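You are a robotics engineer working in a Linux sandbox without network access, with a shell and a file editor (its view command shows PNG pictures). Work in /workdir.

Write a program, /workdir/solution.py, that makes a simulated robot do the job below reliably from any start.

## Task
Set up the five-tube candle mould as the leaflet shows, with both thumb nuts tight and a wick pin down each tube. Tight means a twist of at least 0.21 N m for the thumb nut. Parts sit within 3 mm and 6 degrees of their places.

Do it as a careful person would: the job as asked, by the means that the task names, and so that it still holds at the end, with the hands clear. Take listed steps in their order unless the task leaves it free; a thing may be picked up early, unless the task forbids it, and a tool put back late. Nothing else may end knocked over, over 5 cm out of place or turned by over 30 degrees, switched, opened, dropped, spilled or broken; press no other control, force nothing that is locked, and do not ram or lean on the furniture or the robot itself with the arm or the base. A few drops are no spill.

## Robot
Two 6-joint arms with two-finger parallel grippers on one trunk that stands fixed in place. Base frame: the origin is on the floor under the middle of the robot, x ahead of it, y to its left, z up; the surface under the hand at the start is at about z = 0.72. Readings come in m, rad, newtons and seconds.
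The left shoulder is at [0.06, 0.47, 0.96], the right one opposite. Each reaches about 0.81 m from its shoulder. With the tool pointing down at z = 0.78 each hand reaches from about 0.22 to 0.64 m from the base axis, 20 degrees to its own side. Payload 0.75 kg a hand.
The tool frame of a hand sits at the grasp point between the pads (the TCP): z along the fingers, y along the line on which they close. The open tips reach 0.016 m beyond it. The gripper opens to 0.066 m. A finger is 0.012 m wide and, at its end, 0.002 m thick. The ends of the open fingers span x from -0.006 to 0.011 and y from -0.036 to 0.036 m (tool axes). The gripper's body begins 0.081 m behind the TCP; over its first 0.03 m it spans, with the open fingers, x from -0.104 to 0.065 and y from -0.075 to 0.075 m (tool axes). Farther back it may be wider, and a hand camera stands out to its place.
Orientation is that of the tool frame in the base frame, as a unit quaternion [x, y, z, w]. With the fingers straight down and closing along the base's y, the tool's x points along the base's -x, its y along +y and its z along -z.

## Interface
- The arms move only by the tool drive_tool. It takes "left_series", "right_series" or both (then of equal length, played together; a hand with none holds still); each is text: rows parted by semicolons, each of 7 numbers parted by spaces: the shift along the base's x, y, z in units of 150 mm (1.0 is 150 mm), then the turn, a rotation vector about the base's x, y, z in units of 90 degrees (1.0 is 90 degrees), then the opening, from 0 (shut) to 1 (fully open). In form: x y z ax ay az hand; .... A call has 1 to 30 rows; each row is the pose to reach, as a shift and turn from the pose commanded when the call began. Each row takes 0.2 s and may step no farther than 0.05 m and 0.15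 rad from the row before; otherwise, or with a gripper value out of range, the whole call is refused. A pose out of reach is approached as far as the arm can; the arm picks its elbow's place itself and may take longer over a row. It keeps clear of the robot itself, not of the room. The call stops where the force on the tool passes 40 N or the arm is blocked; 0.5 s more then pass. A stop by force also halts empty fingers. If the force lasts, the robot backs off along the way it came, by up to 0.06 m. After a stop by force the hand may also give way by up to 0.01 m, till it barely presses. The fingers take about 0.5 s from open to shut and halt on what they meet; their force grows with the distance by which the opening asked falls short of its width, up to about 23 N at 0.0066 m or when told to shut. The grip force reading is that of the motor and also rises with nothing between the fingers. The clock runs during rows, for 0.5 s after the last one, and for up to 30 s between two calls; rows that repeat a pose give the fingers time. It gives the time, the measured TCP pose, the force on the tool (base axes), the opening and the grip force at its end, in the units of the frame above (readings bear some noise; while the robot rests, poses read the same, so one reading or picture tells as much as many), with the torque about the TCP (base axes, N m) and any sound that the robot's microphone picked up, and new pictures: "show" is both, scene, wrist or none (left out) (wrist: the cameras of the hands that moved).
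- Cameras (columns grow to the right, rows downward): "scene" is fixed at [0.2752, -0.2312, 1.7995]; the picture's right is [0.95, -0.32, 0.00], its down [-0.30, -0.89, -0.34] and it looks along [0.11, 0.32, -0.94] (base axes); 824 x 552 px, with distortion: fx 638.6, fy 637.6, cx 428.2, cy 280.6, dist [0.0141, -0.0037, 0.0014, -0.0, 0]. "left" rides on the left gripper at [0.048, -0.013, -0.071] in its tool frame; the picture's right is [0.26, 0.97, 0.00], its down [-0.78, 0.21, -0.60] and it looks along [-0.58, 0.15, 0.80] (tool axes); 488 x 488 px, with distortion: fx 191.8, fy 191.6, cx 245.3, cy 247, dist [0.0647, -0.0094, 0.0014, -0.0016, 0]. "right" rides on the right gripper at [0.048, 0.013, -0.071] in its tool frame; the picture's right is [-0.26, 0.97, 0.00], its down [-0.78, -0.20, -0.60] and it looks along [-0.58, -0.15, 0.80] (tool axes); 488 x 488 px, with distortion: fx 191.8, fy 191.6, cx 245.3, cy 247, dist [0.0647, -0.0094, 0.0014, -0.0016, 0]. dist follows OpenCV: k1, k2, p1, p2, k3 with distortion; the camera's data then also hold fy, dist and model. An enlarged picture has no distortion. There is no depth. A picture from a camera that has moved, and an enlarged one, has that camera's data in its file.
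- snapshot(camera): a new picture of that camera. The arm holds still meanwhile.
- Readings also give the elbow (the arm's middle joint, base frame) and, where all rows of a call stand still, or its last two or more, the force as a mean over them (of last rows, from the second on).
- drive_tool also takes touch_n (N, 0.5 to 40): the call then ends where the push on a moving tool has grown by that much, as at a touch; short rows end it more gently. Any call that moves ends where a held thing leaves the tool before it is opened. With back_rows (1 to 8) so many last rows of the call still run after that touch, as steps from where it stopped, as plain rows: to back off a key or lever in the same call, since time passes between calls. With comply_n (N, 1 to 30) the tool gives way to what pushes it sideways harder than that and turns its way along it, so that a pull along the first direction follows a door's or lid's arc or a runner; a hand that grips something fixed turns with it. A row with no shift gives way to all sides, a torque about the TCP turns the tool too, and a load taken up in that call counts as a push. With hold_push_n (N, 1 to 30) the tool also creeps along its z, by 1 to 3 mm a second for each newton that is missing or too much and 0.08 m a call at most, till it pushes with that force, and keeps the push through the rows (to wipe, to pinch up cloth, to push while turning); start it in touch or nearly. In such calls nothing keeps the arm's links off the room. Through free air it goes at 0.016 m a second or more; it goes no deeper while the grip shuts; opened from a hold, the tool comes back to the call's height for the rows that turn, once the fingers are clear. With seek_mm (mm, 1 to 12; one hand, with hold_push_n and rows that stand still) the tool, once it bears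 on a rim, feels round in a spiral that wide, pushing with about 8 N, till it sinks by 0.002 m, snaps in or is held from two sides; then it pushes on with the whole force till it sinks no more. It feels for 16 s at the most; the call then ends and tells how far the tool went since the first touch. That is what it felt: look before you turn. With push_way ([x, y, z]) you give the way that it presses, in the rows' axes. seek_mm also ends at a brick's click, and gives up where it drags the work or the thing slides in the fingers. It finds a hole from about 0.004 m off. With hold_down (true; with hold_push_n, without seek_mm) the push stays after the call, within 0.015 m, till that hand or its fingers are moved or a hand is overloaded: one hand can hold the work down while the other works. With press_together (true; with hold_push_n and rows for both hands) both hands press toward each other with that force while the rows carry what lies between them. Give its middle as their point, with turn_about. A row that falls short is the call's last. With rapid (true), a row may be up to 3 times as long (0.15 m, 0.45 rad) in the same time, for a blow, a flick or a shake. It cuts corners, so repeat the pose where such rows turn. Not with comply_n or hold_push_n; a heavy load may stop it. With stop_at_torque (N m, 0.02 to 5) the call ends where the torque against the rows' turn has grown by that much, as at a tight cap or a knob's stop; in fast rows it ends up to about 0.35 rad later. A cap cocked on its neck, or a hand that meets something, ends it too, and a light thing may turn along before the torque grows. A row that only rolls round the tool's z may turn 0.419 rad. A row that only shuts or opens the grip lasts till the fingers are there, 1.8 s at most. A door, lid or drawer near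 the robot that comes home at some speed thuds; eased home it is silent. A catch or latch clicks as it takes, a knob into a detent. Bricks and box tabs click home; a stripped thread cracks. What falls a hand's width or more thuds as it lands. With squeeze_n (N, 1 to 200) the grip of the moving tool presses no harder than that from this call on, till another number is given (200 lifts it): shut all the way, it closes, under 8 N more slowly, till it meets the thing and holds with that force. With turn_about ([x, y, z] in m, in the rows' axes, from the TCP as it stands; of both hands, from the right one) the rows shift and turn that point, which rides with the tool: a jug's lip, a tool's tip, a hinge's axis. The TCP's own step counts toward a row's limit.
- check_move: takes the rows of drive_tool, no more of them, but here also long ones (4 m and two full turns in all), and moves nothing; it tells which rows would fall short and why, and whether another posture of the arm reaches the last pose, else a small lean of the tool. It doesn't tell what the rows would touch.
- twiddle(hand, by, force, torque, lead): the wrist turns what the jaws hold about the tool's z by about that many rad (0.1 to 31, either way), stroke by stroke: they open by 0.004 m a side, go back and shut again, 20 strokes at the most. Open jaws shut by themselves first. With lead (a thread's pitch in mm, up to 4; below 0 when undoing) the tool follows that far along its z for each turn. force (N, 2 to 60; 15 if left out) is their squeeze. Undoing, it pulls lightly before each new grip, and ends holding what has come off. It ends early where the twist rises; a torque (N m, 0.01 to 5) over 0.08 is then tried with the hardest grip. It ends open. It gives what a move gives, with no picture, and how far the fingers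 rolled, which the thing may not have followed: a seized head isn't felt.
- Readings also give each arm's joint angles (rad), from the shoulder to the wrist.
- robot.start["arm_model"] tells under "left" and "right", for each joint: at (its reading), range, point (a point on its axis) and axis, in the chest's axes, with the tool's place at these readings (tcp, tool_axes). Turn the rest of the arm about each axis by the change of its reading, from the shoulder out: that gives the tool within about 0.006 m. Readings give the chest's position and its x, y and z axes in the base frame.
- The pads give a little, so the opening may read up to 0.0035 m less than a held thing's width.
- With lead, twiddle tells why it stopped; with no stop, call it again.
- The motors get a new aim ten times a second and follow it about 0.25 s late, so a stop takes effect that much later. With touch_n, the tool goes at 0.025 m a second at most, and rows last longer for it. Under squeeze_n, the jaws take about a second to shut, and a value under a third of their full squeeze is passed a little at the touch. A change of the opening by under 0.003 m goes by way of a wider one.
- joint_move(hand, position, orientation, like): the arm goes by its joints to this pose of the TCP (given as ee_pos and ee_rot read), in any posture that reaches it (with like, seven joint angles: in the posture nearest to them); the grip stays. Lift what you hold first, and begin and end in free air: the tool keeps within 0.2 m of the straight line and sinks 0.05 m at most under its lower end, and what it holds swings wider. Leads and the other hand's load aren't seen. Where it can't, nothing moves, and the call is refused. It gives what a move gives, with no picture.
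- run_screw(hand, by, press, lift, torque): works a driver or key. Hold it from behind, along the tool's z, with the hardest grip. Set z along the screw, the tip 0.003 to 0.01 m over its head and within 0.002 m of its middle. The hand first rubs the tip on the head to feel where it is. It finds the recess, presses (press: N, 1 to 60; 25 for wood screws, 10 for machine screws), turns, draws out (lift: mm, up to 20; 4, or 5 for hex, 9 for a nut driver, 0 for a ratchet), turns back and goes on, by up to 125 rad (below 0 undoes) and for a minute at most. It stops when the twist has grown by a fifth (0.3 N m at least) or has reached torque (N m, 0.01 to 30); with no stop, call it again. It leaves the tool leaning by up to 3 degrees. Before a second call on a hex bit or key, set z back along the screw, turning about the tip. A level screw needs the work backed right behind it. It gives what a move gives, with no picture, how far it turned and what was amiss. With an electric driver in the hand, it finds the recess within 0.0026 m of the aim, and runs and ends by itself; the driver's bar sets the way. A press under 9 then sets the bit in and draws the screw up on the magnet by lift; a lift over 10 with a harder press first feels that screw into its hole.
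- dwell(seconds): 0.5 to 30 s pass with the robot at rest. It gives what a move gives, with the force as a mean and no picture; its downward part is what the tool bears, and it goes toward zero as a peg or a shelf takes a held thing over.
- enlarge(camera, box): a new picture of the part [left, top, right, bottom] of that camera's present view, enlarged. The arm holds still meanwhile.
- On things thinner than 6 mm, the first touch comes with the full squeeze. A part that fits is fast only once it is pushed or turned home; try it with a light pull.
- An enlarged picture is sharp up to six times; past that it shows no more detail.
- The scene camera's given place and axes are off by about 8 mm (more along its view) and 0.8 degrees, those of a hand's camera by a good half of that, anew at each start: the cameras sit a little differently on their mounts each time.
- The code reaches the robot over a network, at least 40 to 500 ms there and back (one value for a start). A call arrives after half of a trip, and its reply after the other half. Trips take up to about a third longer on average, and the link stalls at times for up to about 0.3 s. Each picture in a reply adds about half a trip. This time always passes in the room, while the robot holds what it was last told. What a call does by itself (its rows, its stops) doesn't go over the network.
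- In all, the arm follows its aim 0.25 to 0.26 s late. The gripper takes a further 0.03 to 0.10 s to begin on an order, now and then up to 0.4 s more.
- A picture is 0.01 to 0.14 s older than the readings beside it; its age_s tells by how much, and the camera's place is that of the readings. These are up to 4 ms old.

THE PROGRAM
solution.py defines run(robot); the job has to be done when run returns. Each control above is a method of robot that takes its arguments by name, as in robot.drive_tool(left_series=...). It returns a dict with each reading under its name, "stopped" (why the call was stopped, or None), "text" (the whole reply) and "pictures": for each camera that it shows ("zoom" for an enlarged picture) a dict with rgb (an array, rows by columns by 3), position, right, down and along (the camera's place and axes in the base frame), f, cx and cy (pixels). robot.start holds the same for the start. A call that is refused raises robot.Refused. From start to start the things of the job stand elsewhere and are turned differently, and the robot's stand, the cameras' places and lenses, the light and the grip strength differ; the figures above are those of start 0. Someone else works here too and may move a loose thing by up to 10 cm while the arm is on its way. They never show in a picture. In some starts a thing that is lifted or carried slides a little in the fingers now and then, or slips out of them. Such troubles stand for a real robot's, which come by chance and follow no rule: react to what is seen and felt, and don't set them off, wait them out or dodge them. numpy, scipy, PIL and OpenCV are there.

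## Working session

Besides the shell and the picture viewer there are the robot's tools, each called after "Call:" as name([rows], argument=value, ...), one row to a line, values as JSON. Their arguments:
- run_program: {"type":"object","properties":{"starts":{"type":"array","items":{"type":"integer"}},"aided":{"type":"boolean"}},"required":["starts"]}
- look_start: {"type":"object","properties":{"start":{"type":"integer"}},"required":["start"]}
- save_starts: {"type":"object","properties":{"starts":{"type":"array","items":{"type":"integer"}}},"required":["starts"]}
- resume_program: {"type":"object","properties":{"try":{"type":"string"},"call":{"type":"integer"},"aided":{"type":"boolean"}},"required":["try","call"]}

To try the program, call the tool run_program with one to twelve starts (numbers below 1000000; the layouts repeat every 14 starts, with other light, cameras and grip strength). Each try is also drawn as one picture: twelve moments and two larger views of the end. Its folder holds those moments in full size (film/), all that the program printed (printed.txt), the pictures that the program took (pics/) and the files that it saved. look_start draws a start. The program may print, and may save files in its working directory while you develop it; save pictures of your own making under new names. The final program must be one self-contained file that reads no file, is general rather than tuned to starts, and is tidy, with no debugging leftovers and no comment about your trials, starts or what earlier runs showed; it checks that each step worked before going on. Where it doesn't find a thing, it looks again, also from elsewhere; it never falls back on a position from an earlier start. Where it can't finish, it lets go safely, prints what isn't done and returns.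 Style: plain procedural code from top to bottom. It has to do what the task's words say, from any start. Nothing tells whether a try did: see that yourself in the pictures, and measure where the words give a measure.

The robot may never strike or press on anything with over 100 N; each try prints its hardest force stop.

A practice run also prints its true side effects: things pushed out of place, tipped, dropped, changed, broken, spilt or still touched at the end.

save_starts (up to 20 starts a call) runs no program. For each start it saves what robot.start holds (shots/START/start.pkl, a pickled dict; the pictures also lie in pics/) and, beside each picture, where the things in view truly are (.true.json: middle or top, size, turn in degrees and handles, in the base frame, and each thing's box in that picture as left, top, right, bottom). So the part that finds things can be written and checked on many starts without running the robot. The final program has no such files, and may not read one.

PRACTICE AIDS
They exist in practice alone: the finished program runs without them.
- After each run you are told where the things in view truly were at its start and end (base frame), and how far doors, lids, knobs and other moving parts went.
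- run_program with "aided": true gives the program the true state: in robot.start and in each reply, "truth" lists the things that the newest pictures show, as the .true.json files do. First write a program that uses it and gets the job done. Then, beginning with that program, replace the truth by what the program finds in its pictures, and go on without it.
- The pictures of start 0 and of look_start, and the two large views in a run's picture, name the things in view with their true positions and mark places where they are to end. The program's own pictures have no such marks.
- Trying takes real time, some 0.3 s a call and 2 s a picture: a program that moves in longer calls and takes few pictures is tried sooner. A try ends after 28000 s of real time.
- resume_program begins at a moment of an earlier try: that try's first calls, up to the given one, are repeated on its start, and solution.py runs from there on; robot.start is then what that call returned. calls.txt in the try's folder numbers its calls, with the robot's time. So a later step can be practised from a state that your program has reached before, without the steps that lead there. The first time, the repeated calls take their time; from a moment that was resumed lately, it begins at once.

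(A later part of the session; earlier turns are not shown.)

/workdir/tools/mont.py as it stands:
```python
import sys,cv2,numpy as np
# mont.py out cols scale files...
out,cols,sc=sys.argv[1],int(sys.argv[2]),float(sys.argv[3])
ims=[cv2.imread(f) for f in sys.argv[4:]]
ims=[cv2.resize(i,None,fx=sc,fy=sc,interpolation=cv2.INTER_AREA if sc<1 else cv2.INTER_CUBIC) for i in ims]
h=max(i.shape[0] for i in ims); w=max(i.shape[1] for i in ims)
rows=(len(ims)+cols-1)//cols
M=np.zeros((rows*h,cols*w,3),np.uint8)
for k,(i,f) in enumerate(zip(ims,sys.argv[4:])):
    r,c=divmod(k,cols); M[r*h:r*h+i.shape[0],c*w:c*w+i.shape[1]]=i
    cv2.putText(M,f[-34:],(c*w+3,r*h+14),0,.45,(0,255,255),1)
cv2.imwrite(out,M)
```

Call:
run_program(starts=[0], aided=true)

```text
start 0: the program ran to its end; ended at 143 s after 110 calls; force stops 0; side effects: none; picture: runs/003_start0/film.png
truly, at the start (base frame, m): mould base middle [0.51, 0.097, 0.794], turned -89.0 degrees; tip seal middle [0.51, 0.387, 0.735], turned 94.0 degrees; mould tube middle [0.714, 0.343, 0.76], turned -38.0 degrees; wick pin middle [0.524, -0.13, 0.785], turned -73.0 degrees; tip seal middle [0.25, 0.338, 0.735], turned 48.0 degrees; mould tube middle [0.699, 0.148, 0.76], turned 11.0 degrees; wick pin middle [0.539, -0.178, 0.785], turned -73.0 degrees; mould tube middle [0.383, 0.104, 0.76], turned 86.0 degrees; wick pin middle [0.554, -0.226, 0.785], turned -73.0 degrees; tip seal middle [0.696, 0.512, 0.735], turned 121.0 degrees; mould tube middle [0.421, 0.162, 0.76], turned -114.0 degrees; wick pin middle [0.579, -0.139, 0.785], turned -73.0 degrees; tip seal middle [0.315, 0.288, 0.735], turned -57.0 degrees; mould tube middle [0.392, 0.255, 0.76], turned 150.0 degrees; wick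 pin middle [0.594, -0.187, 0.785], turned -73.0 degrees; pouring trough middle [0.604, 0.096, 0.731], turned -88.0 degrees
truly, at the end (base frame, m): mould base middle [0.51, 0.097, 0.794], turned -89.0 degrees; tip seal middle [0.51, 0.387, 0.735], turned 94.0 degrees; mould tube middle [0.714, 0.343, 0.76], turned -38.0 degrees; wick pin middle [0.524, -0.13, 0.785], turned -73.0 degrees; tip seal middle [0.25, 0.338, 0.735], turned 48.0 degrees; mould tube middle [0.699, 0.148, 0.76], turned 11.0 degrees; wick pin middle [0.539, -0.178, 0.785], turned -73.0 degrees; tip seal middle [0.521, 0.505, 0.735], turned -43.0 degrees; mould tube middle [0.383, 0.104, 0.76], turned 86.0 degrees; wick pin middle [0.554, -0.226, 0.785], turned -73.0 degrees; tip seal middle [0.696, 0.512, 0.735], turned 121.0 degrees; mould tube middle [0.421, 0.162, 0.76], turned -114.0 degrees; wick pin middle [0.579, -0.139, 0.785], turned -73.0 degrees; tip seal middle [0.315, 0.288, 0.735], turned -57.0 degrees; mould tube middle [0.392, 0.255, 0.76], turned 150.0 degrees; wick pin middle [0.594, -0.187, 0.785], turned -73.0 degrees
 5.9, -2.1]
1 -1 [398.8 203.  946.8] [-1.2   5.   -3.2   0.05  0.7  -0.12] [-3.4, 5.0, -2.1]
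1 1 [398.9 202.8 947. ] [-1.1   3.8  -3.    0.05  0.7  -0.12] [-4.1, 4.8, -0.9]
1 1 [399.  202.7 947.1] [-1.    2.7  -2.9   0.05  0.7  -0.12] [-0.8, 1.4, -1.5]
2 1 [398.7 202.7 947.1] [-1.3   2.7  -3.9   0.02  0.57 -0.14] [-0.8, 1.1, -1.6]
2 1 [398.3 203.2 947.1] [-1.7   3.2  -4.9   0.18  0.8  -0.11] [-2.0, 0.9, -2.2]
2 1 [398.1 203.3 947.3] [-1.9   3.3  -5.7   0.2   0.91 -0.11] [-1.9, 2.6, -2.8]
2 1 [398.  203.4 947.7] [-2.    3.4  -6.3   0.31  0.89 -0.09] [-1.8, 2.5, -4.5]
2 1 [397.9 203.7 948. ] [-2.1   3.7  -7.    0.46  1.09 -0.08] [-1.5, 1.9, -4.1]
2 1 [397.8 203.7 948.2] [-2.2   3.7  -7.8   0.46  1.09 -0.08] [-2.4, 1.6, -3.6]
2 -1 [397.8 203.5 948.6] [-2.2   3.5  -6.4   0.33  1.   -0.1 ] [-1.4, 0.2, -2.5]
2 -1 [398.  203.4 948.8] [-2.    3.4  -5.2   0.33  1.   -0.1 ] [-1.2, 0.5, -1.9]
2 -1 [398.9 202.6 949.5] [-1.1   2.6  -3.5   0.18  0.8  -0.11] [0.2, -0.7, 0.2]
2 -1 [399.1 202.4 949.7] [-0.9   2.4  -2.3   0.05  0.7  -0.12] [0.9, -0.9, 0.3]
2 -1 [399.7 201.6 950. ] [-0.3   1.6  -1.   -0.11  0.48 -0.16] [0.1, -0.5, 0.9]
2 -1 [400.1 201.1 950.1] [ 0.1   1.1   0.1  -0.22  0.39 -0.28] [1.3, -1.3, 2.1]
2 -1 [400.4 200.7 950.2] [ 0.4   0.7   1.2  -0.35  0.29 -0.3 ] [-0.3, 0.1, 1.9]
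2 -1 [400.6 200.4 950.3] [ 0.6   0.4   2.3  -0.39  0.19 -0.19] [-0.2, 0.1, 2.7]
2 1 [400.6 200.5 950.1] [ 0.6   0.5   1.1  -0.35  0.29 -0.3 ] [-0.1, 0.6, 1.0]
2 1 [400.4 200.6 949.9] [ 0.4   0.6  -0.1  -0.35  0.29 -0.3 ] [0.1, 1.5, 0.2]
left hand would fall short: row 1 (row 1: joint 2 at its end (1 is at the shoulder); short by 0.108 m and 0.0 rad; no clear posture reaches the last pose from here)
[('drive_tool', 1.33), ('drive_tool', 0.99), ('drive_tool', 1.02), ('drive_tool', 1.48), ('snapshot', 1.03), ('enlarge', 1.01), ('enlarge', 1.04), ('enlarge', 0.92), ('enlarge', 0.96), ('enlarge', 0.95), ('enlarge', 0.95), ('enlarge', 1.07), ('enlarge', 1.03), ('enlarge', 1.21), ('enlarge', 1.01), ('enlarge', 0.98), ('drive_tool', 1.71), ('dwell', 1.28), ('snapshot', 0.7), ('enlarge', 0.99), ('drive_tool', 1.11), ('dwell', 1.02), ('snapshot', 0.66), ('enlarge', 1.03), ('drive_tool', 0.96), ('dwell', 0.73), ('snapshot', 0.97), ('enlarge', 1.11), ('drive_tool', 1.0), ('dwell', 0.69), ('snapshot', 1.01), ('enlarge', 0.89), ('drive_tool', 1.09), ('dwell', 0.72), ('snapshot', 1.06), ('enlarge', 1.14), ('drive_tool', 2.81), ('dwell', 1.75), ('snapshot', 1.13), ('enlarge', 1.21)] 100.93377351760864
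```

```bash
cd /workdir; ls runs runs/003*; head -c 6000 runs/003*/printed.txt
```

```text
runs:
002_start0
003_start0

runs/003_start0:
calls.txt
film
film.png
log.pkl
pics
printed.txt
solution.py
t: 9.3
left_ee_pos: [0.0613, 0.2032, 1.0011]
left_ee_rot: [0.704, 0.71, -0.004, -0.006]
left_contact_force: [-0.2, 4.3, -1.9]
left_moment: [0.13, 0.05, 0.06]
left_finger_gap: 0.066
left_finger_force: 0.2
left_joint angles: [1.555, -0.279, 0.0, 2.065, 0.014, 1.361, -0.01]
left_elbow: [0.061, 0.4963, 1.2646]
right_ee_pos: [0.0618, -0.2049, 1.0044]
right_ee_rot: [-0.703, 0.711, 0.003, -0.012]
right_contact_force: [-0.1, -5.3, -2.3]
right_moment: [-0.08, 0.04, -0.12]
right_finger_gap: 0.0661
right_finger_force: 0.0
right_joint angles: [1.548, -0.281, 0.0, 2.054, 0.021, 1.382, -0.016]
right_elbow: [0.0606, -0.4955, 1.265]
right joints allow a turn about the tool's z of: [2.967, -2.967]
chest position: [0.0001, 0.0003, 0.9601]
chest axes: [[1.0, 0.0, 0.0], [0.0, 1.0, 0.0], [0.0, 0.0, 1.0]]
[1.3  3.2  1.1  0.16 0.81 0.49] [ 1.8  -4.9   4.4  -0.73  1.22 -0.65]
['mould base', 'tip seal', 'mould tube', 'wick pin', 'tip seal', 'mould tube', 'wick pin', 'tip seal', 'mould tube', 'wick pin', 'tip seal', 'mould tube', 'wick pin', 'tip seal', 'mould tube', 'wick pin']
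['mould base', 'tip seal', 'mould tube', 'wick pin', 'tip seal', 'mould tube', 'wick pin', 'tip seal', 'mould tube', 'wick pin', 'tip seal', 'mould tube', 'wick pin', 'tip seal', 'mould tube', 'wick pin']
['mould base', 'tip seal', 'mould tube', 'wick pin', 'tip seal', 'mould tube', 'wick pin', 'tip seal', 'mould tube', 'wick pin', 'tip seal', 'mould tube', 'wick pin', 'tip seal', 'mould tube', 'wick pin']
['mould base', 'tip seal', 'mould tube', 'wick pin', 'tip seal', 'mould tube', 'wick pin', 'tip seal', 'mould tube', 'wick pin', 'tip seal', 'mould tube', 'wick pin', 'tip seal', 'mould tube', 'wick pin']
['mould base', 'tip seal', 'mould tube', 'wick pin', 'tip seal', 'mould tube', 'wick pin', 'tip seal', 'mould tube', 'wick pin', 'tip seal', 'mould tube', 'wick pin', 'tip seal', 'mould tube', 'wick pin']
['mould base', 'tip seal', 'mould tube', 'wick pin', 'tip seal', 'mould tube', 'wick pin', 'tip seal', 'mould tube', 'wick pin', 'tip seal', 'mould tube', 'wick pin', 'tip seal', 'mould tube', 'wick pin']
['mould base', 'tip seal', 'mould tube', 'wick pin', 'tip seal', 'mould tube', 'wick pin', 'tip seal', 'mould tube', 'wick pin', 'tip seal', 'mould tube', 'wick pin', 'tip seal', 'mould tube', 'wick pin']
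['mould base', 'tip seal', 'mould tube', 'wick pin', 'tip seal', 'mould tube', 'wick pin', 'tip seal', 'mould tube', 'wick pin', 'tip seal', 'mould tube', 'wick pin', 'tip seal', 'mould tube', 'wick pin']
['mould base', 'tip seal', 'mould tube', 'wick pin', 'tip seal', 'mould tube', 'wick pin', 'tip seal', 'mould tube', 'wick pin', 'tip seal', 'mould tube', 'wick pin', 'tip seal', 'mould tube', 'wick pin']
['mould base', 'tip seal', 'mould tube', 'wick pin', 'tip seal', 'mould tube', 'wick pin', 'tip seal', 'mould tube', 'wick pin', 'tip seal', 'mould tube', 'wick pin', 'tip seal', 'mould tube', 'wick pin']
['mould base', 'tip seal', 'mould tube', 'wick pin', 'tip seal', 'mould tube', 'wick pin', 'tip seal', 'mould tube', 'wick pin', 'tip seal', 'mould tube', 'wick pin', 'tip seal', 'mould tube', 'wick pin']
[0.3, 0.25, 1.0] -45 0 [-2.6   1.5   1.4  -0.52  0.84 -0.18] [-2.1   1.2   1.9  -0.57  0.73 -0.18] [-6.0, 4.1, -2.4] [0.735, -0.096, 0.0, 1.878, 0.016, 1.363, -0.059]
[0.42, 0.1, 0.95] 0 0 [ 0.8   5.6  -2.7   0.11  0.23 -0.11] [ 1.7   4.5  -2.3   0.11  0.11 -0.  ] [-8.7, 9.1, -1.9] [0.791, 0.59, 0.0, 1.077, 0.002, 1.478, 0.789]
[0.47, 0.1, 0.92] 0 20 [ 0.9   2.   -8.2   0.43  0.55  0.19] [ 1.3   2.1  -8.2   0.56  0.3   0.1 ] [4.6, -4.6, 0.1] [0.822, 0.585, 0.0, 1.246, -0.288, 1.096, 0.925]
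[0.5, 0.12, 0.9] -45 20 [-3.1   1.3  -6.3  -0.04  1.09  0.26] [-3.2   1.   -6.3  -0.04  1.09  0.26] [0.1, -0.1, 0.7] [0.654, 0.565, 0.0, 1.342, 0.07, 0.904, -0.161]
[0.5, 0.12, 0.9] -90 20 [-3.8   0.3  -3.7  -0.11  1.88 -0.08] [-3.8   0.1  -3.6  -0.2   1.94 -0.18] [-11.0, 5.7, -0.4] [0.565, 0.674, 0.0, 1.143, 0.34, 1.18, -1.112]
[0.52, 0.1, 0.9] 0 40 [-2.6   3.4  -5.1   0.45  0.38 -0.57] [-2.2   3.3  -4.8   0.56  0.23 -0.53] [-4.7, 7.3, 1.8] [0.838, 0.607, 0.0, 1.388, -0.737, 0.787, 1.262]
[0.58, 0.12, 0.9] 0 40 [-2.7   3.2  -6.3   0.52  0.38 -0.42] [-2.2   2.6  -6.3   0.52  0.38 -0.42] [-9.1, 7.3, 0.7] [0.728, 0.709, 0.0, 1.206, -0.646, 0.785, 1.08]
[0.45, 0.1, 0.92] 45 10 [ 0.    2.7  -3.2   1.53 -0.17 -0.14] [-0.5   2.4  -2.7   1.45  0.04 -0.13] [-7.6, 8.6, -2.0] [0.827, 0.714, 0.0, 0.974, -0.192, 1.482, 1.628]
[0.45, 0.2, 0.92] -45 0 [-0.2  -0.7  -9.4   0.16  1.3   0.08] [-0.5  -0.5  -9.2   0.06  1.34 -0.03] [8.2, -7.2, -2.2] [0.602, 0.482, 0.0, 1.386, 0.012, 1.295, -0.187]
[0.45, 0.2, 0.92] -135 0 [-2.9   1.6  -2.5   0.59  2.48  0.43] [-2.7   1.5  -2.3   0.48  2.43  0.28] [-6.3, 3.7, -1.4] [0.599, 0.478, 0.0, 1.368, 0.016, 1.335, -1.758]
2.49 times; it has an f, cx and cy of its own (488, 488, 3)
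0 1 [402.  200.7 944.4] [ 1.    0.7  -5.6   0.09  0.81 -0.24] [5.9, -3.0, -1.8]
0 1 [401.6 200.9 944.5] [-0.4   0.9  -5.5   0.22  0.9  -0.22] [1.4, -1.4, -2.5]
0 1 [401.7 200.9 944.7] [-1.3   0.9  -5.3   0.2   0.79 -0.22] [0.8, -0.9, -2.4]
0 1 [401.7 200.8 944.8] [-2.3   0.8  -5.2   0.09  0.81 -0.24] [0.7, -1.2, -1.5]
0 1 [401.8 200.8 945. ] [-3.2   0.8  -5.    0.09  0.81 -0.24] [-1.1, 0.7, -2.6]
0 1 [402.1 201.  945.1] [-3.9   1.   -4.9   0.24  0.9  -0.33] [-3.9, 1.5, -3.4]
0 -1 [402.3 201.  945.3] [-2.7   1.   -4.7   0.24  0.9  -0.33] [0.2, 1.3, -1.6]
0 -1 [402.4 201.  945.5] [-1.6   1.   -4.5   0.22  0.79 -0.33] [1.7, -0.3, -1.2]
0 -1 [402.5 201.1 945.6] [-0.5   1.1  -4.4   0.11  0.81 -0.35] [2.6, -1.4, -0.8]
0 -1 [402.3 201.  945.7] [ 0.3   1.   -4.3   0.07  0.7  -0.24] [5.5, -3.5, 0.9]
0 -1 [402.1 201.3 945.4] [ 1.1   1.3  -4.6   0.07  0.81 -0.13] [6.6, -5.9, 0.5]
0 -1 [401.9 201.3 945.3] [ 1.9   1.3  -4.7   0.07  0.81 -0.13] [6.2, -5.6, 0.4]
0 -1 [400.9 201.3 945.4] [ 1.9   1.3  -4.6   0.07  0.81 -0.13] [7.8, -6.0, -0.5]
0 -1 [399.5 200.9 945.1] [ 1.5   0.9  -4.9   0.18  0.8  -0.11] [8.1, -5.4, -0.1]
0 1 [399.3 200.9 945.1] [ 0.3   0.9  -4.
```

```bash
cd /workdir; ls runs/003*/pics/*.png | xargs -n1 basename | tr '\n' ' '; P=runs/003_start0/pics; Z=($(ls $P/*zoom.png)); python3 tools/mont.py v/a.jpg 2 1 ${Z[@]:0:6}; python3 tools/mont.py v/b.jpg 2 1 ${Z[@]:6:4}; L=($(ls $P/*left.png)); python3 tools/mont.py v/c.jpg 4 0.85 ${L[@]:1} ${Z[@]: -1}
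```

```text
000_left.png 000_right.png 000_scene.png 006_scene.png 007_zoom.png 008_zoom.png 009_zoom.png 010_zoom.png 011_zoom.png 012_zoom.png 013_zoom.png 014_zoom.png 016_zoom.png 017_zoom.png 018_zoom.png 022_left.png 023_zoom.png 027_left.png 028_zoom.png 032_left.png 033_zoom.png 037_left.png 038_zoom.png 042_left.png 043_zoom.png 047_left.png 048_zoom.png 052_left.png 053_zoom.png 057_left.png 058_zoom.png 062_left.png 063_zoom.png 067_left.png 068_zoom.png 069_zoom.png 073_left.png 074_zoom.png 
```

View /workdir/v/a.jpg

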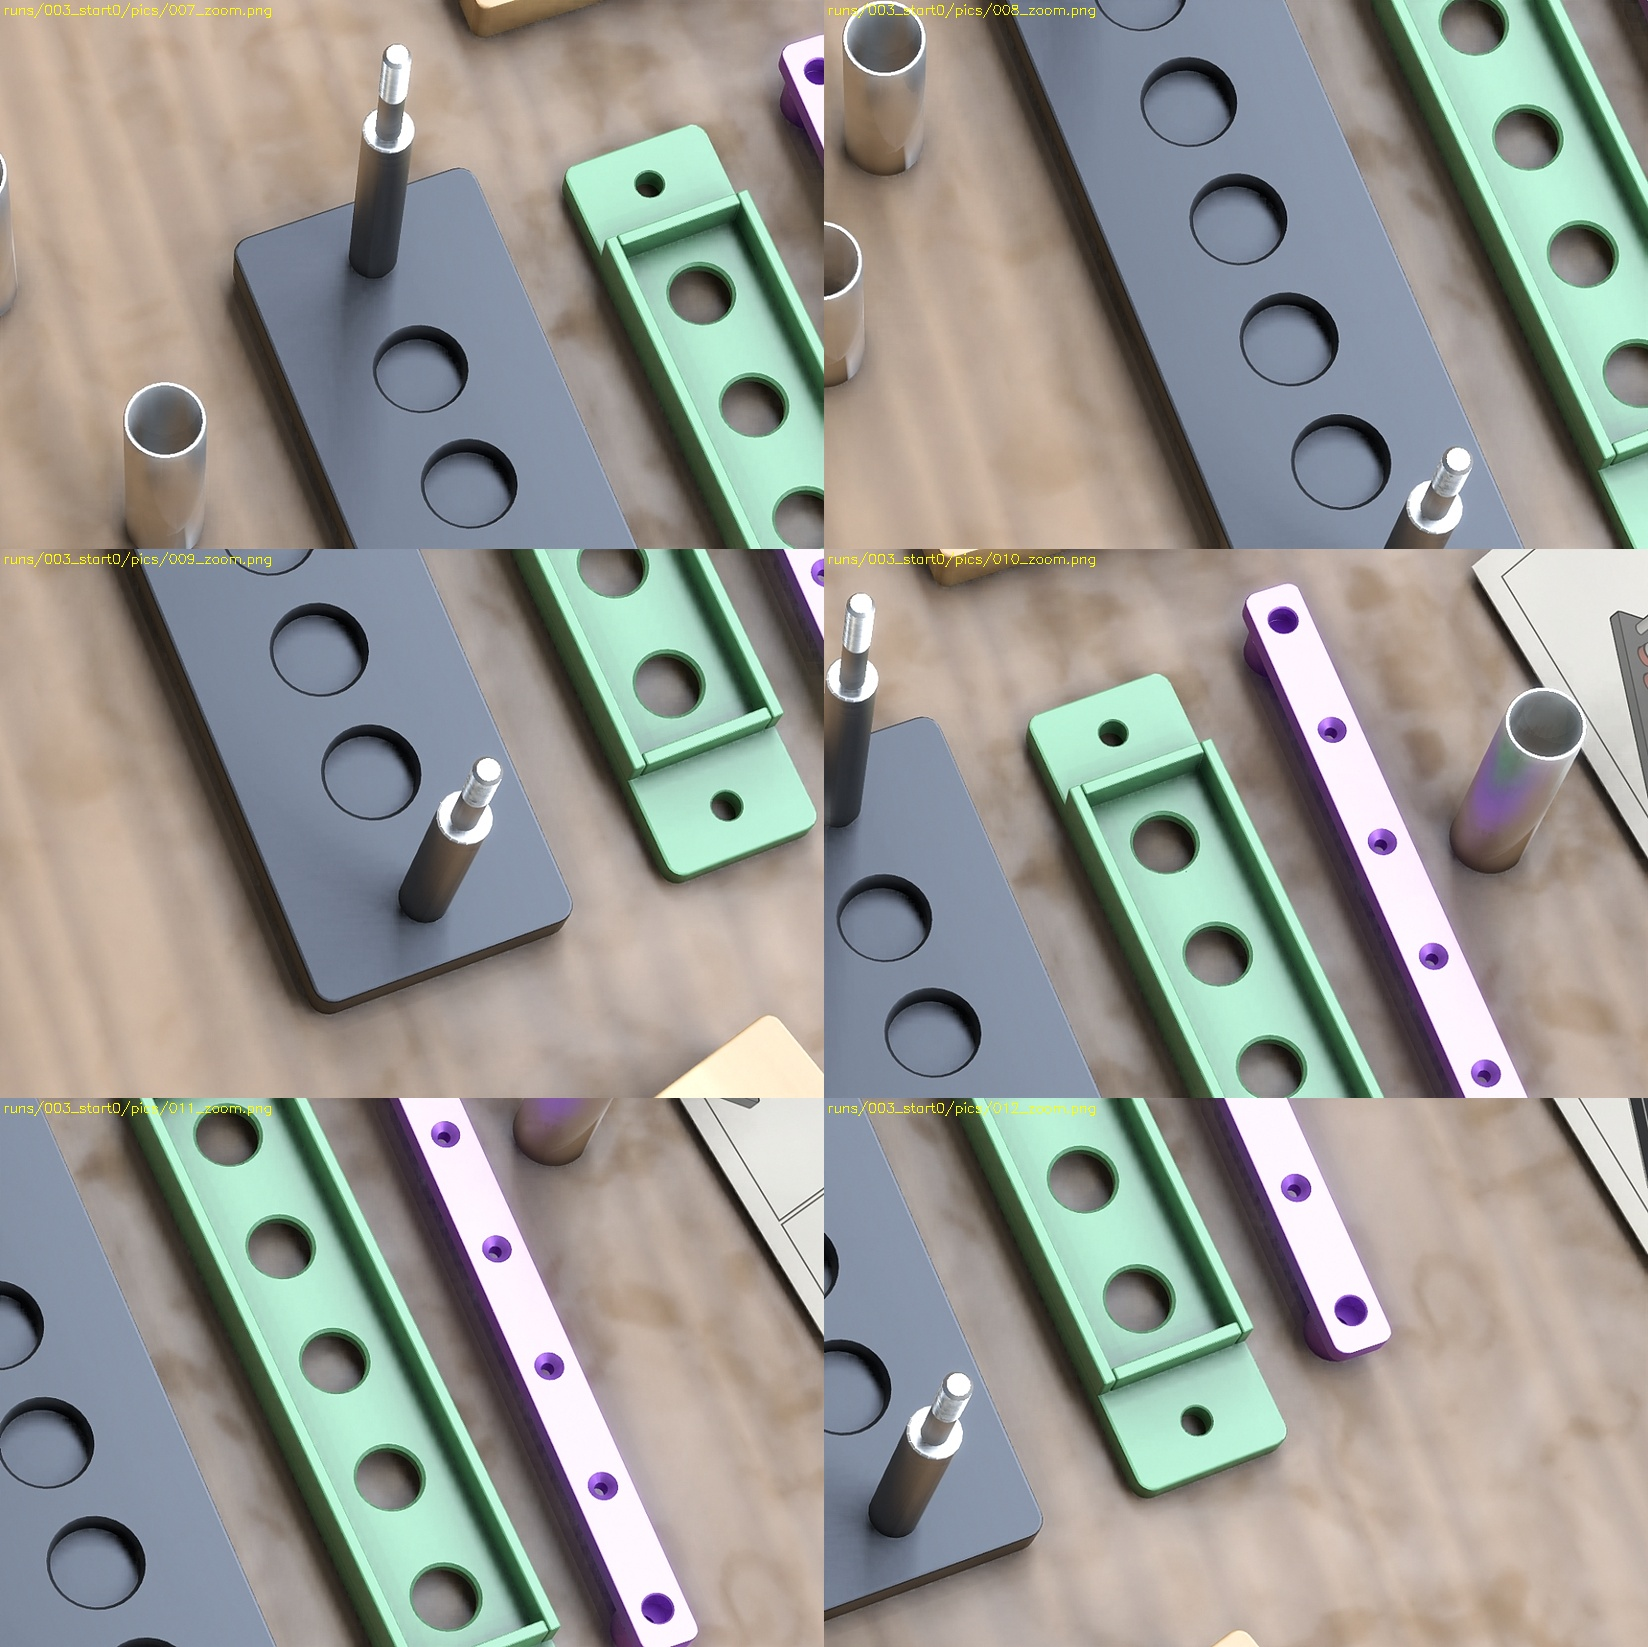

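View /workdir/v/b.jpg

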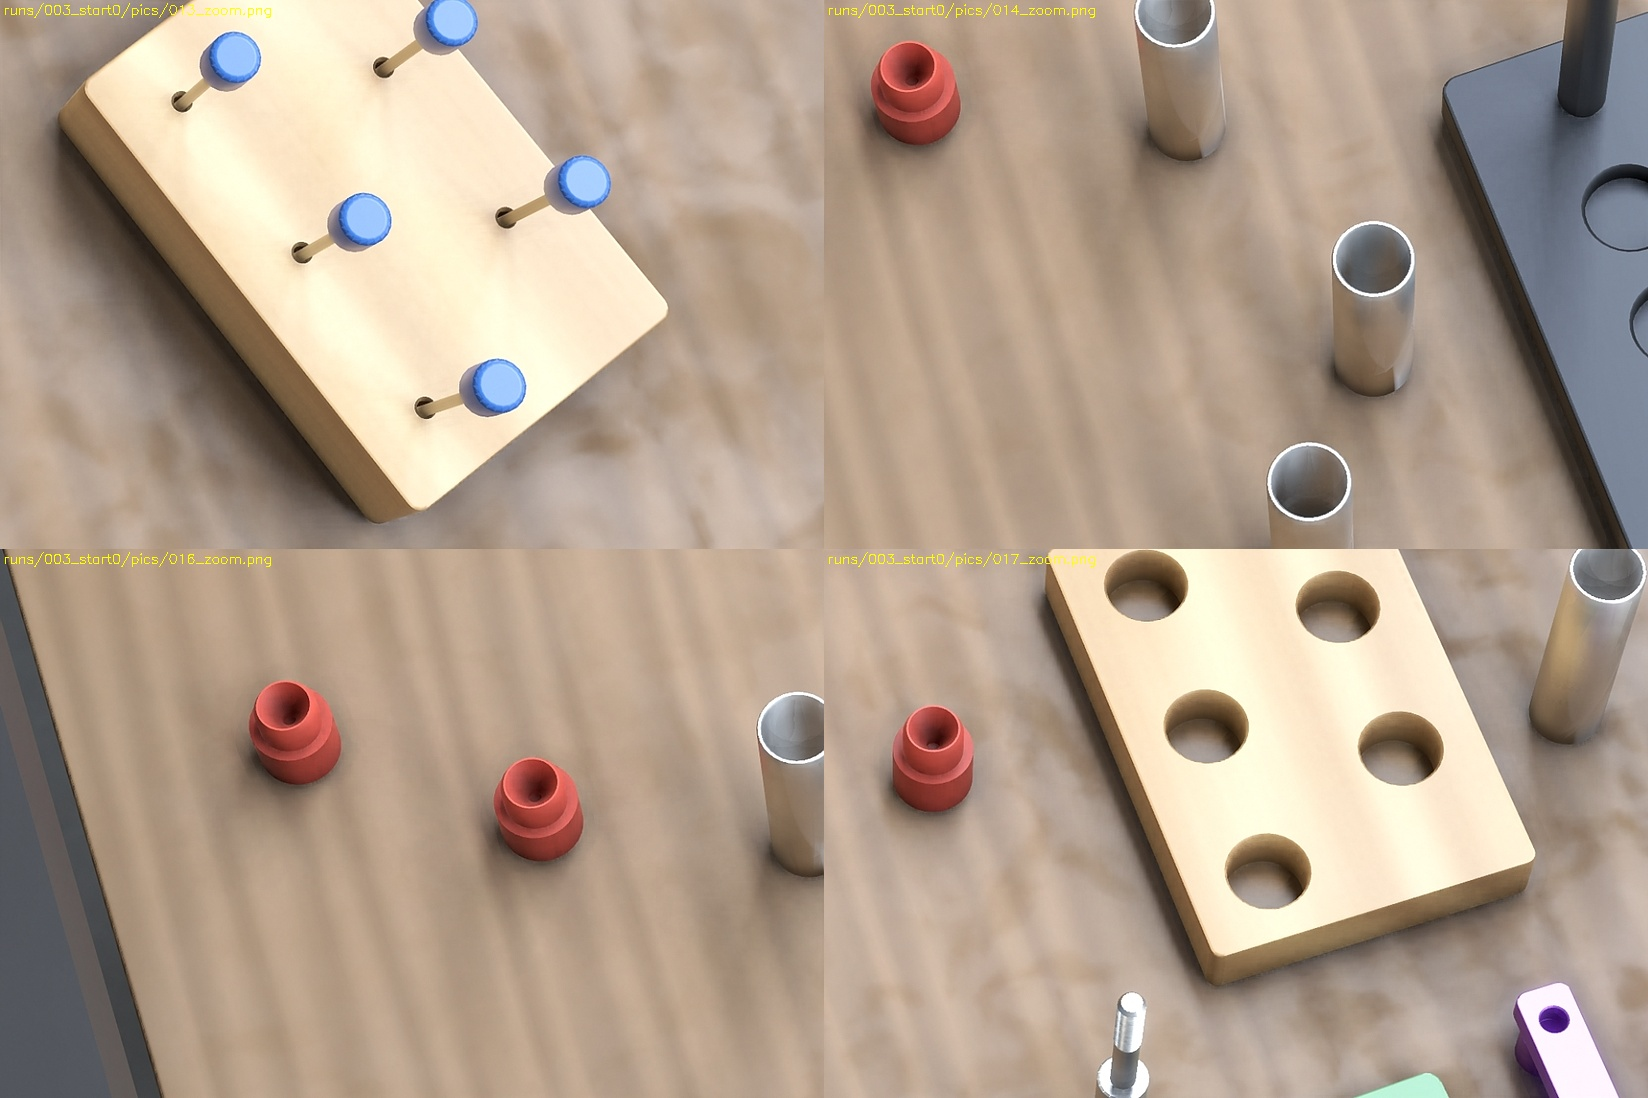

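View /workdir/v/c.jpg

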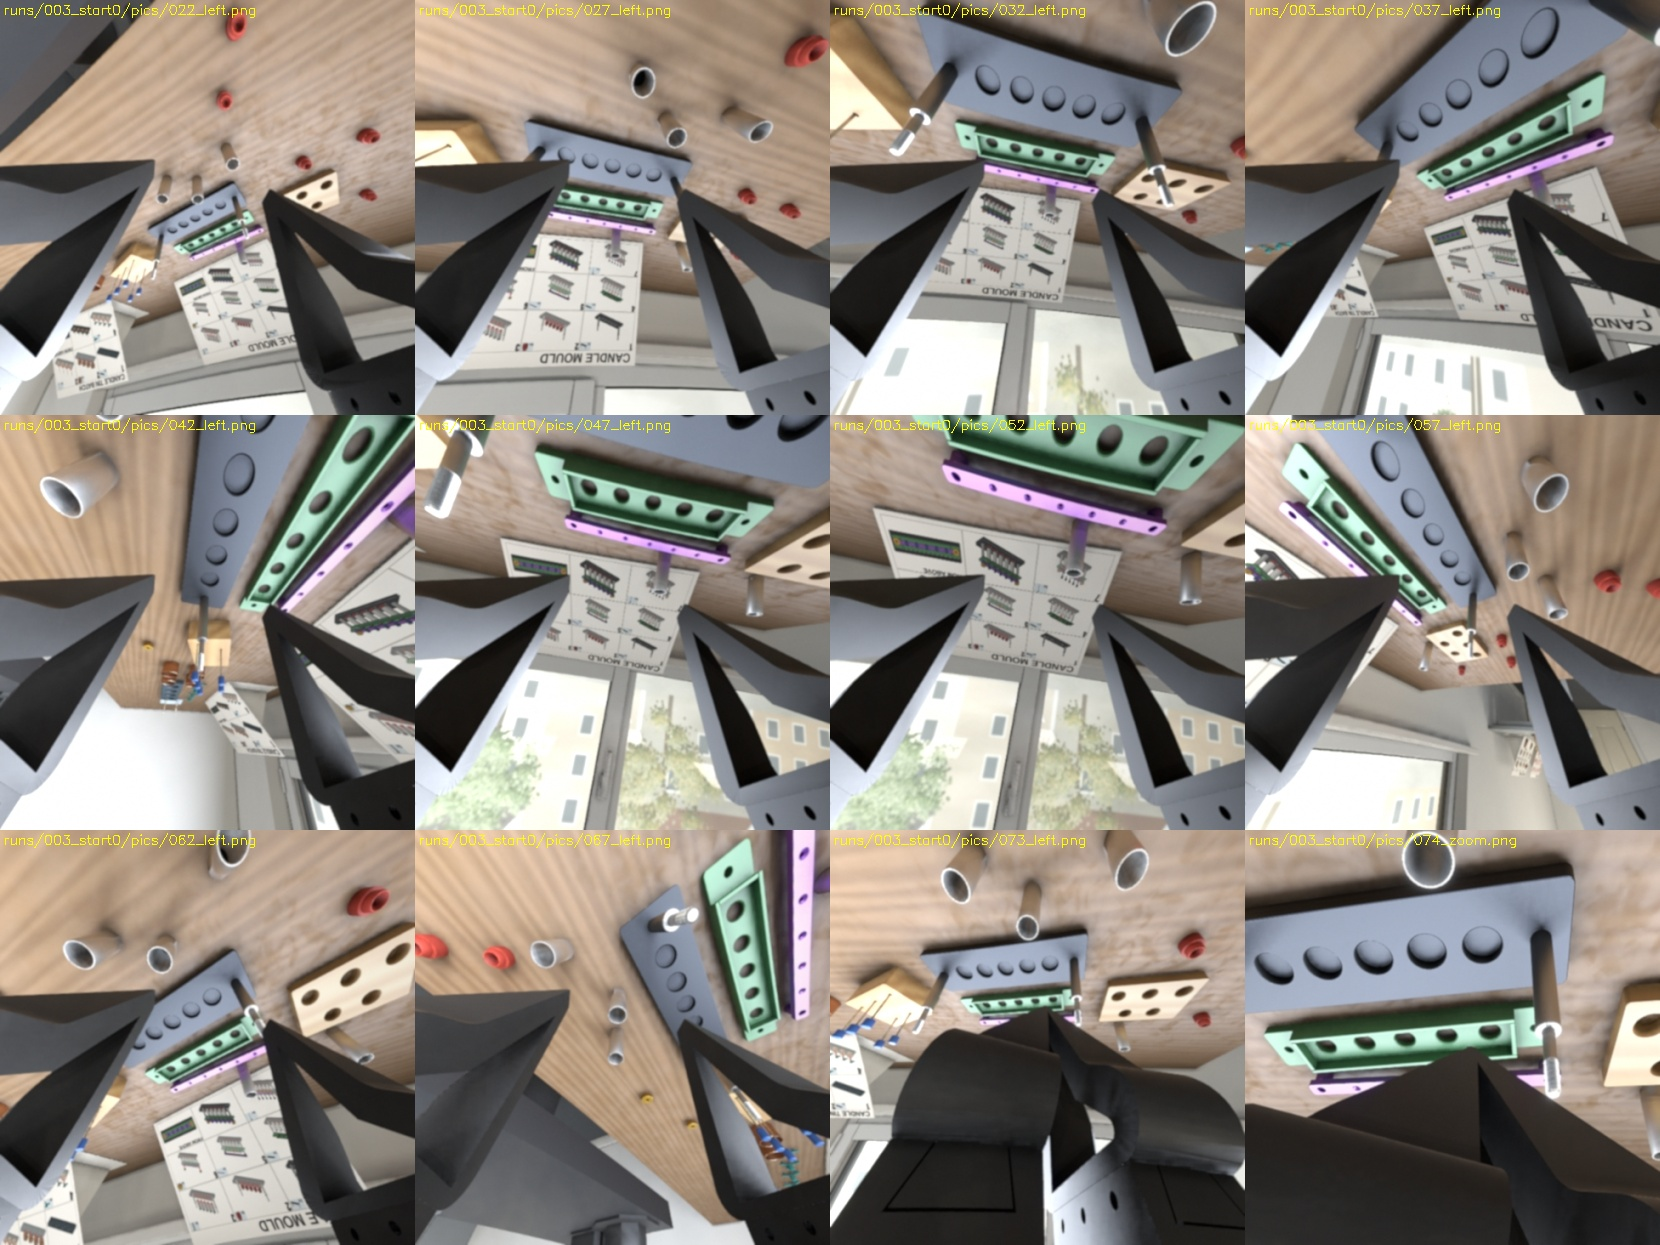

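```bash
cd /workdir; P=runs/003_start0/pics; python3 tools/mont.py v/a.jpg 2 0.9 $P/{023,033,043,048,058,068}_zoom.png; sed -n 45,80p runs/003*/printed.txt | cut -c1-120; head -30 runs/003*/calls.txt | cut -c1-150
```

```text
0 1 [401.6 200.9 944.5] [-0.4   0.9  -5.5   0.22  0.9  -0.22] [1.4, -1.4, -2.5]
0 1 [401.7 200.9 944.7] [-1.3   0.9  -5.3   0.2   0.79 -0.22] [0.8, -0.9, -2.4]
0 1 [401.7 200.8 944.8] [-2.3   0.8  -5.2   0.09  0.81 -0.24] [0.7, -1.2, -1.5]
0 1 [401.8 200.8 945. ] [-3.2   0.8  -5.    0.09  0.81 -0.24] [-1.1, 0.7, -2.6]
0 1 [402.1 201.  945.1] [-3.9   1.   -4.9   0.24  0.9  -0.33] [-3.9, 1.5, -3.4]
0 -1 [402.3 201.  945.3] [-2.7   1.   -4.7   0.24  0.9  -0.33] [0.2, 1.3, -1.6]
0 -1 [402.4 201.  945.5] [-1.6   1.   -4.5   0.22  0.79 -0.33] [1.7, -0.3, -1.2]
0 -1 [402.5 201.1 945.6] [-0.5   1.1  -4.4   0.11  0.81 -0.35] [2.6, -1.4, -0.8]
0 -1 [402.3 201.  945.7] [ 0.3   1.   -4.3   0.07  0.7  -0.24] [5.5, -3.5, 0.9]
0 -1 [402.1 201.3 945.4] [ 1.1   1.3  -4.6   0.07  0.81 -0.13] [6.6, -5.9, 0.5]
0 -1 [401.9 201.3 945.3] [ 1.9   1.3  -4.7   0.07  0.81 -0.13] [6.2, -5.6, 0.4]
0 -1 [400.9 201.3 945.4] [ 1.9   1.3  -4.6   0.07  0.81 -0.13] [7.8, -6.0, -0.5]
0 -1 [399.5 200.9 945.1] [ 1.5   0.9  -4.9   0.18  0.8  -0.11] [8.1, -5.4, -0.1]
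0 1 [399.3 200.9 945.1] [ 0.3   0.9  -4.9   0.18  0.8  -0.11] [5.9, -4.2, -0.8]
0 1 [399.3 200.9 945.1] [-0.7   0.9  -4.9   0.18  0.8  -0.11] [4.8, -3.5, -0.1]
1 1 [399.3 200.9 945.1] [-0.7  -0.1  -4.9   0.07  0.81 -0.13] [3.9, -4.4, -1.0]
1 1 [399.  201.2 945. ] [-1.   -0.8  -5.    0.2   0.79 -0.22] [6.4, -6.4, 0.1]
1 1 [398.7 201.2 945.2] [-1.3  -1.8  -4.8   0.2   0.79 -0.22] [7.0, -5.9, -0.2]
1 1 [398.8 202.3 944.9] [-1.2  -1.7  -5.1   0.24  0.9  -0.33] [6.1, -6.5, -0.9]
1 1 [398.9 203.3 945.4] [-1.1  -1.7  -4.6   0.09  0.81 -0.24] [5.4, -6.0, -0.6]
1 1 [398.7 204.4 945.2] [-1.3  -1.6  -4.8   0.22  0.9  -0.22] [6.7, -6.5, -0.2]
1 -1 [398.6 204.5 945.2] [-1.4  -0.5  -4.8   0.22  0.9  -0.22] [4.4, -4.5, -0.4]
1 -1 [398.5 204.5 945.3] [-1.5   0.5  -4.7   0.22  0.9  -0.22] [1.8, -0.8, -1.9]
1 -1 [398.6 204.5 945.4] [-1.4   1.5  -4.6   0.2   0.79 -0.22] [1.8, -1.9, -1.3]
1 -1 [398.6 204.5 945.5] [-1.4   2.5  -4.5   0.2   0.79 -0.22] [-0.6, 0.3, -2.0]
1 -1 [398.6 204.5 945.7] [-1.4   3.5  -4.3   0.2   0.79 -0.22] [-3.4, 2.7, -3.8]
1 -1 [398.8 204.3 946.1] [-1.2   4.3  -3.9   0.07  0.81 -0.13] [-2.2, 4.3, -2.7]
1 -1 [398.7 203.2 946.6] [-1.3   4.2  -3.4   0.05  0.7  -0.12] [-4.2, 5.9, -2.1]
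1 -1 [398.8 203.  946.8] [-1.2   5.   -3.2   0.05  0.7  -0.12] [-3.4, 5.0, -2.1]
1 1 [398.9 202.8 947. ] [-1.1   3.8  -3.    0.05  0.7  -0.12] [-4.1, 4.8, -0.9]
1 1 [399.  202.7 947.1] [-1.    2.7  -2.9   0.05  0.7  -0.12] [-0.8, 1.4, -1.5]
2 1 [398.7 202.7 947.1] [-1.3   2.7  -3.9   0.02  0.57 -0.14] [-0.8, 1.1, -1.6]
2 1 [398.3 203.2 947.1] [-1.7   3.2  -4.9   0.18  0.8  -0.11] [-2.0, 0.9, -2.2]
2 1 [398.1 203.3 947.3] [-1.9   3.3  -5.7   0.2   0.91 -0.11] [-1.9, 2.6, -2.8]
2 1 [398.  203.4 947.7] [-2.    3.4  -6.3   0.31  0.89 -0.09] [-1.8, 2.5, -4.5]
2 1 [397.9 203.7 948. ] [-2.1   3.7  -7.    0.46  1.09 -0.08] [-1.5, 1.9, -4.1]
1 2.2 s drive_tool
2 4.5 s drive_tool
3 6.9 s drive_tool
4 9.3 s drive_tool
5 9.7 s snapshot
6 10.4 s enlarge
7 11.2 s enlarge
8 11.8 s enlarge
9 12.5 s enlarge
10 13.2 s enlarge
11 13.9 s enlarge
12 14.6 s enlarge
13 15.3 s enlarge
14 16.0 s enlarge
15 16.7 s enlarge
16 17.4 s enlarge
17 20.4 s drive_tool
18 22.3 s dwell
19 22.8 s snapshot
20 23.5 s enlarge
21 26.1 s drive_tool
22 28.1 s dwell
23 28.5 s snapshot
24 29.2 s enlarge
25 31.0 s drive_tool
26 33.0 s dwell
27 33.4 s snapshot
28 34.1 s enlarge
29 36.7 s drive_tool
30 38.7 s dwell
```

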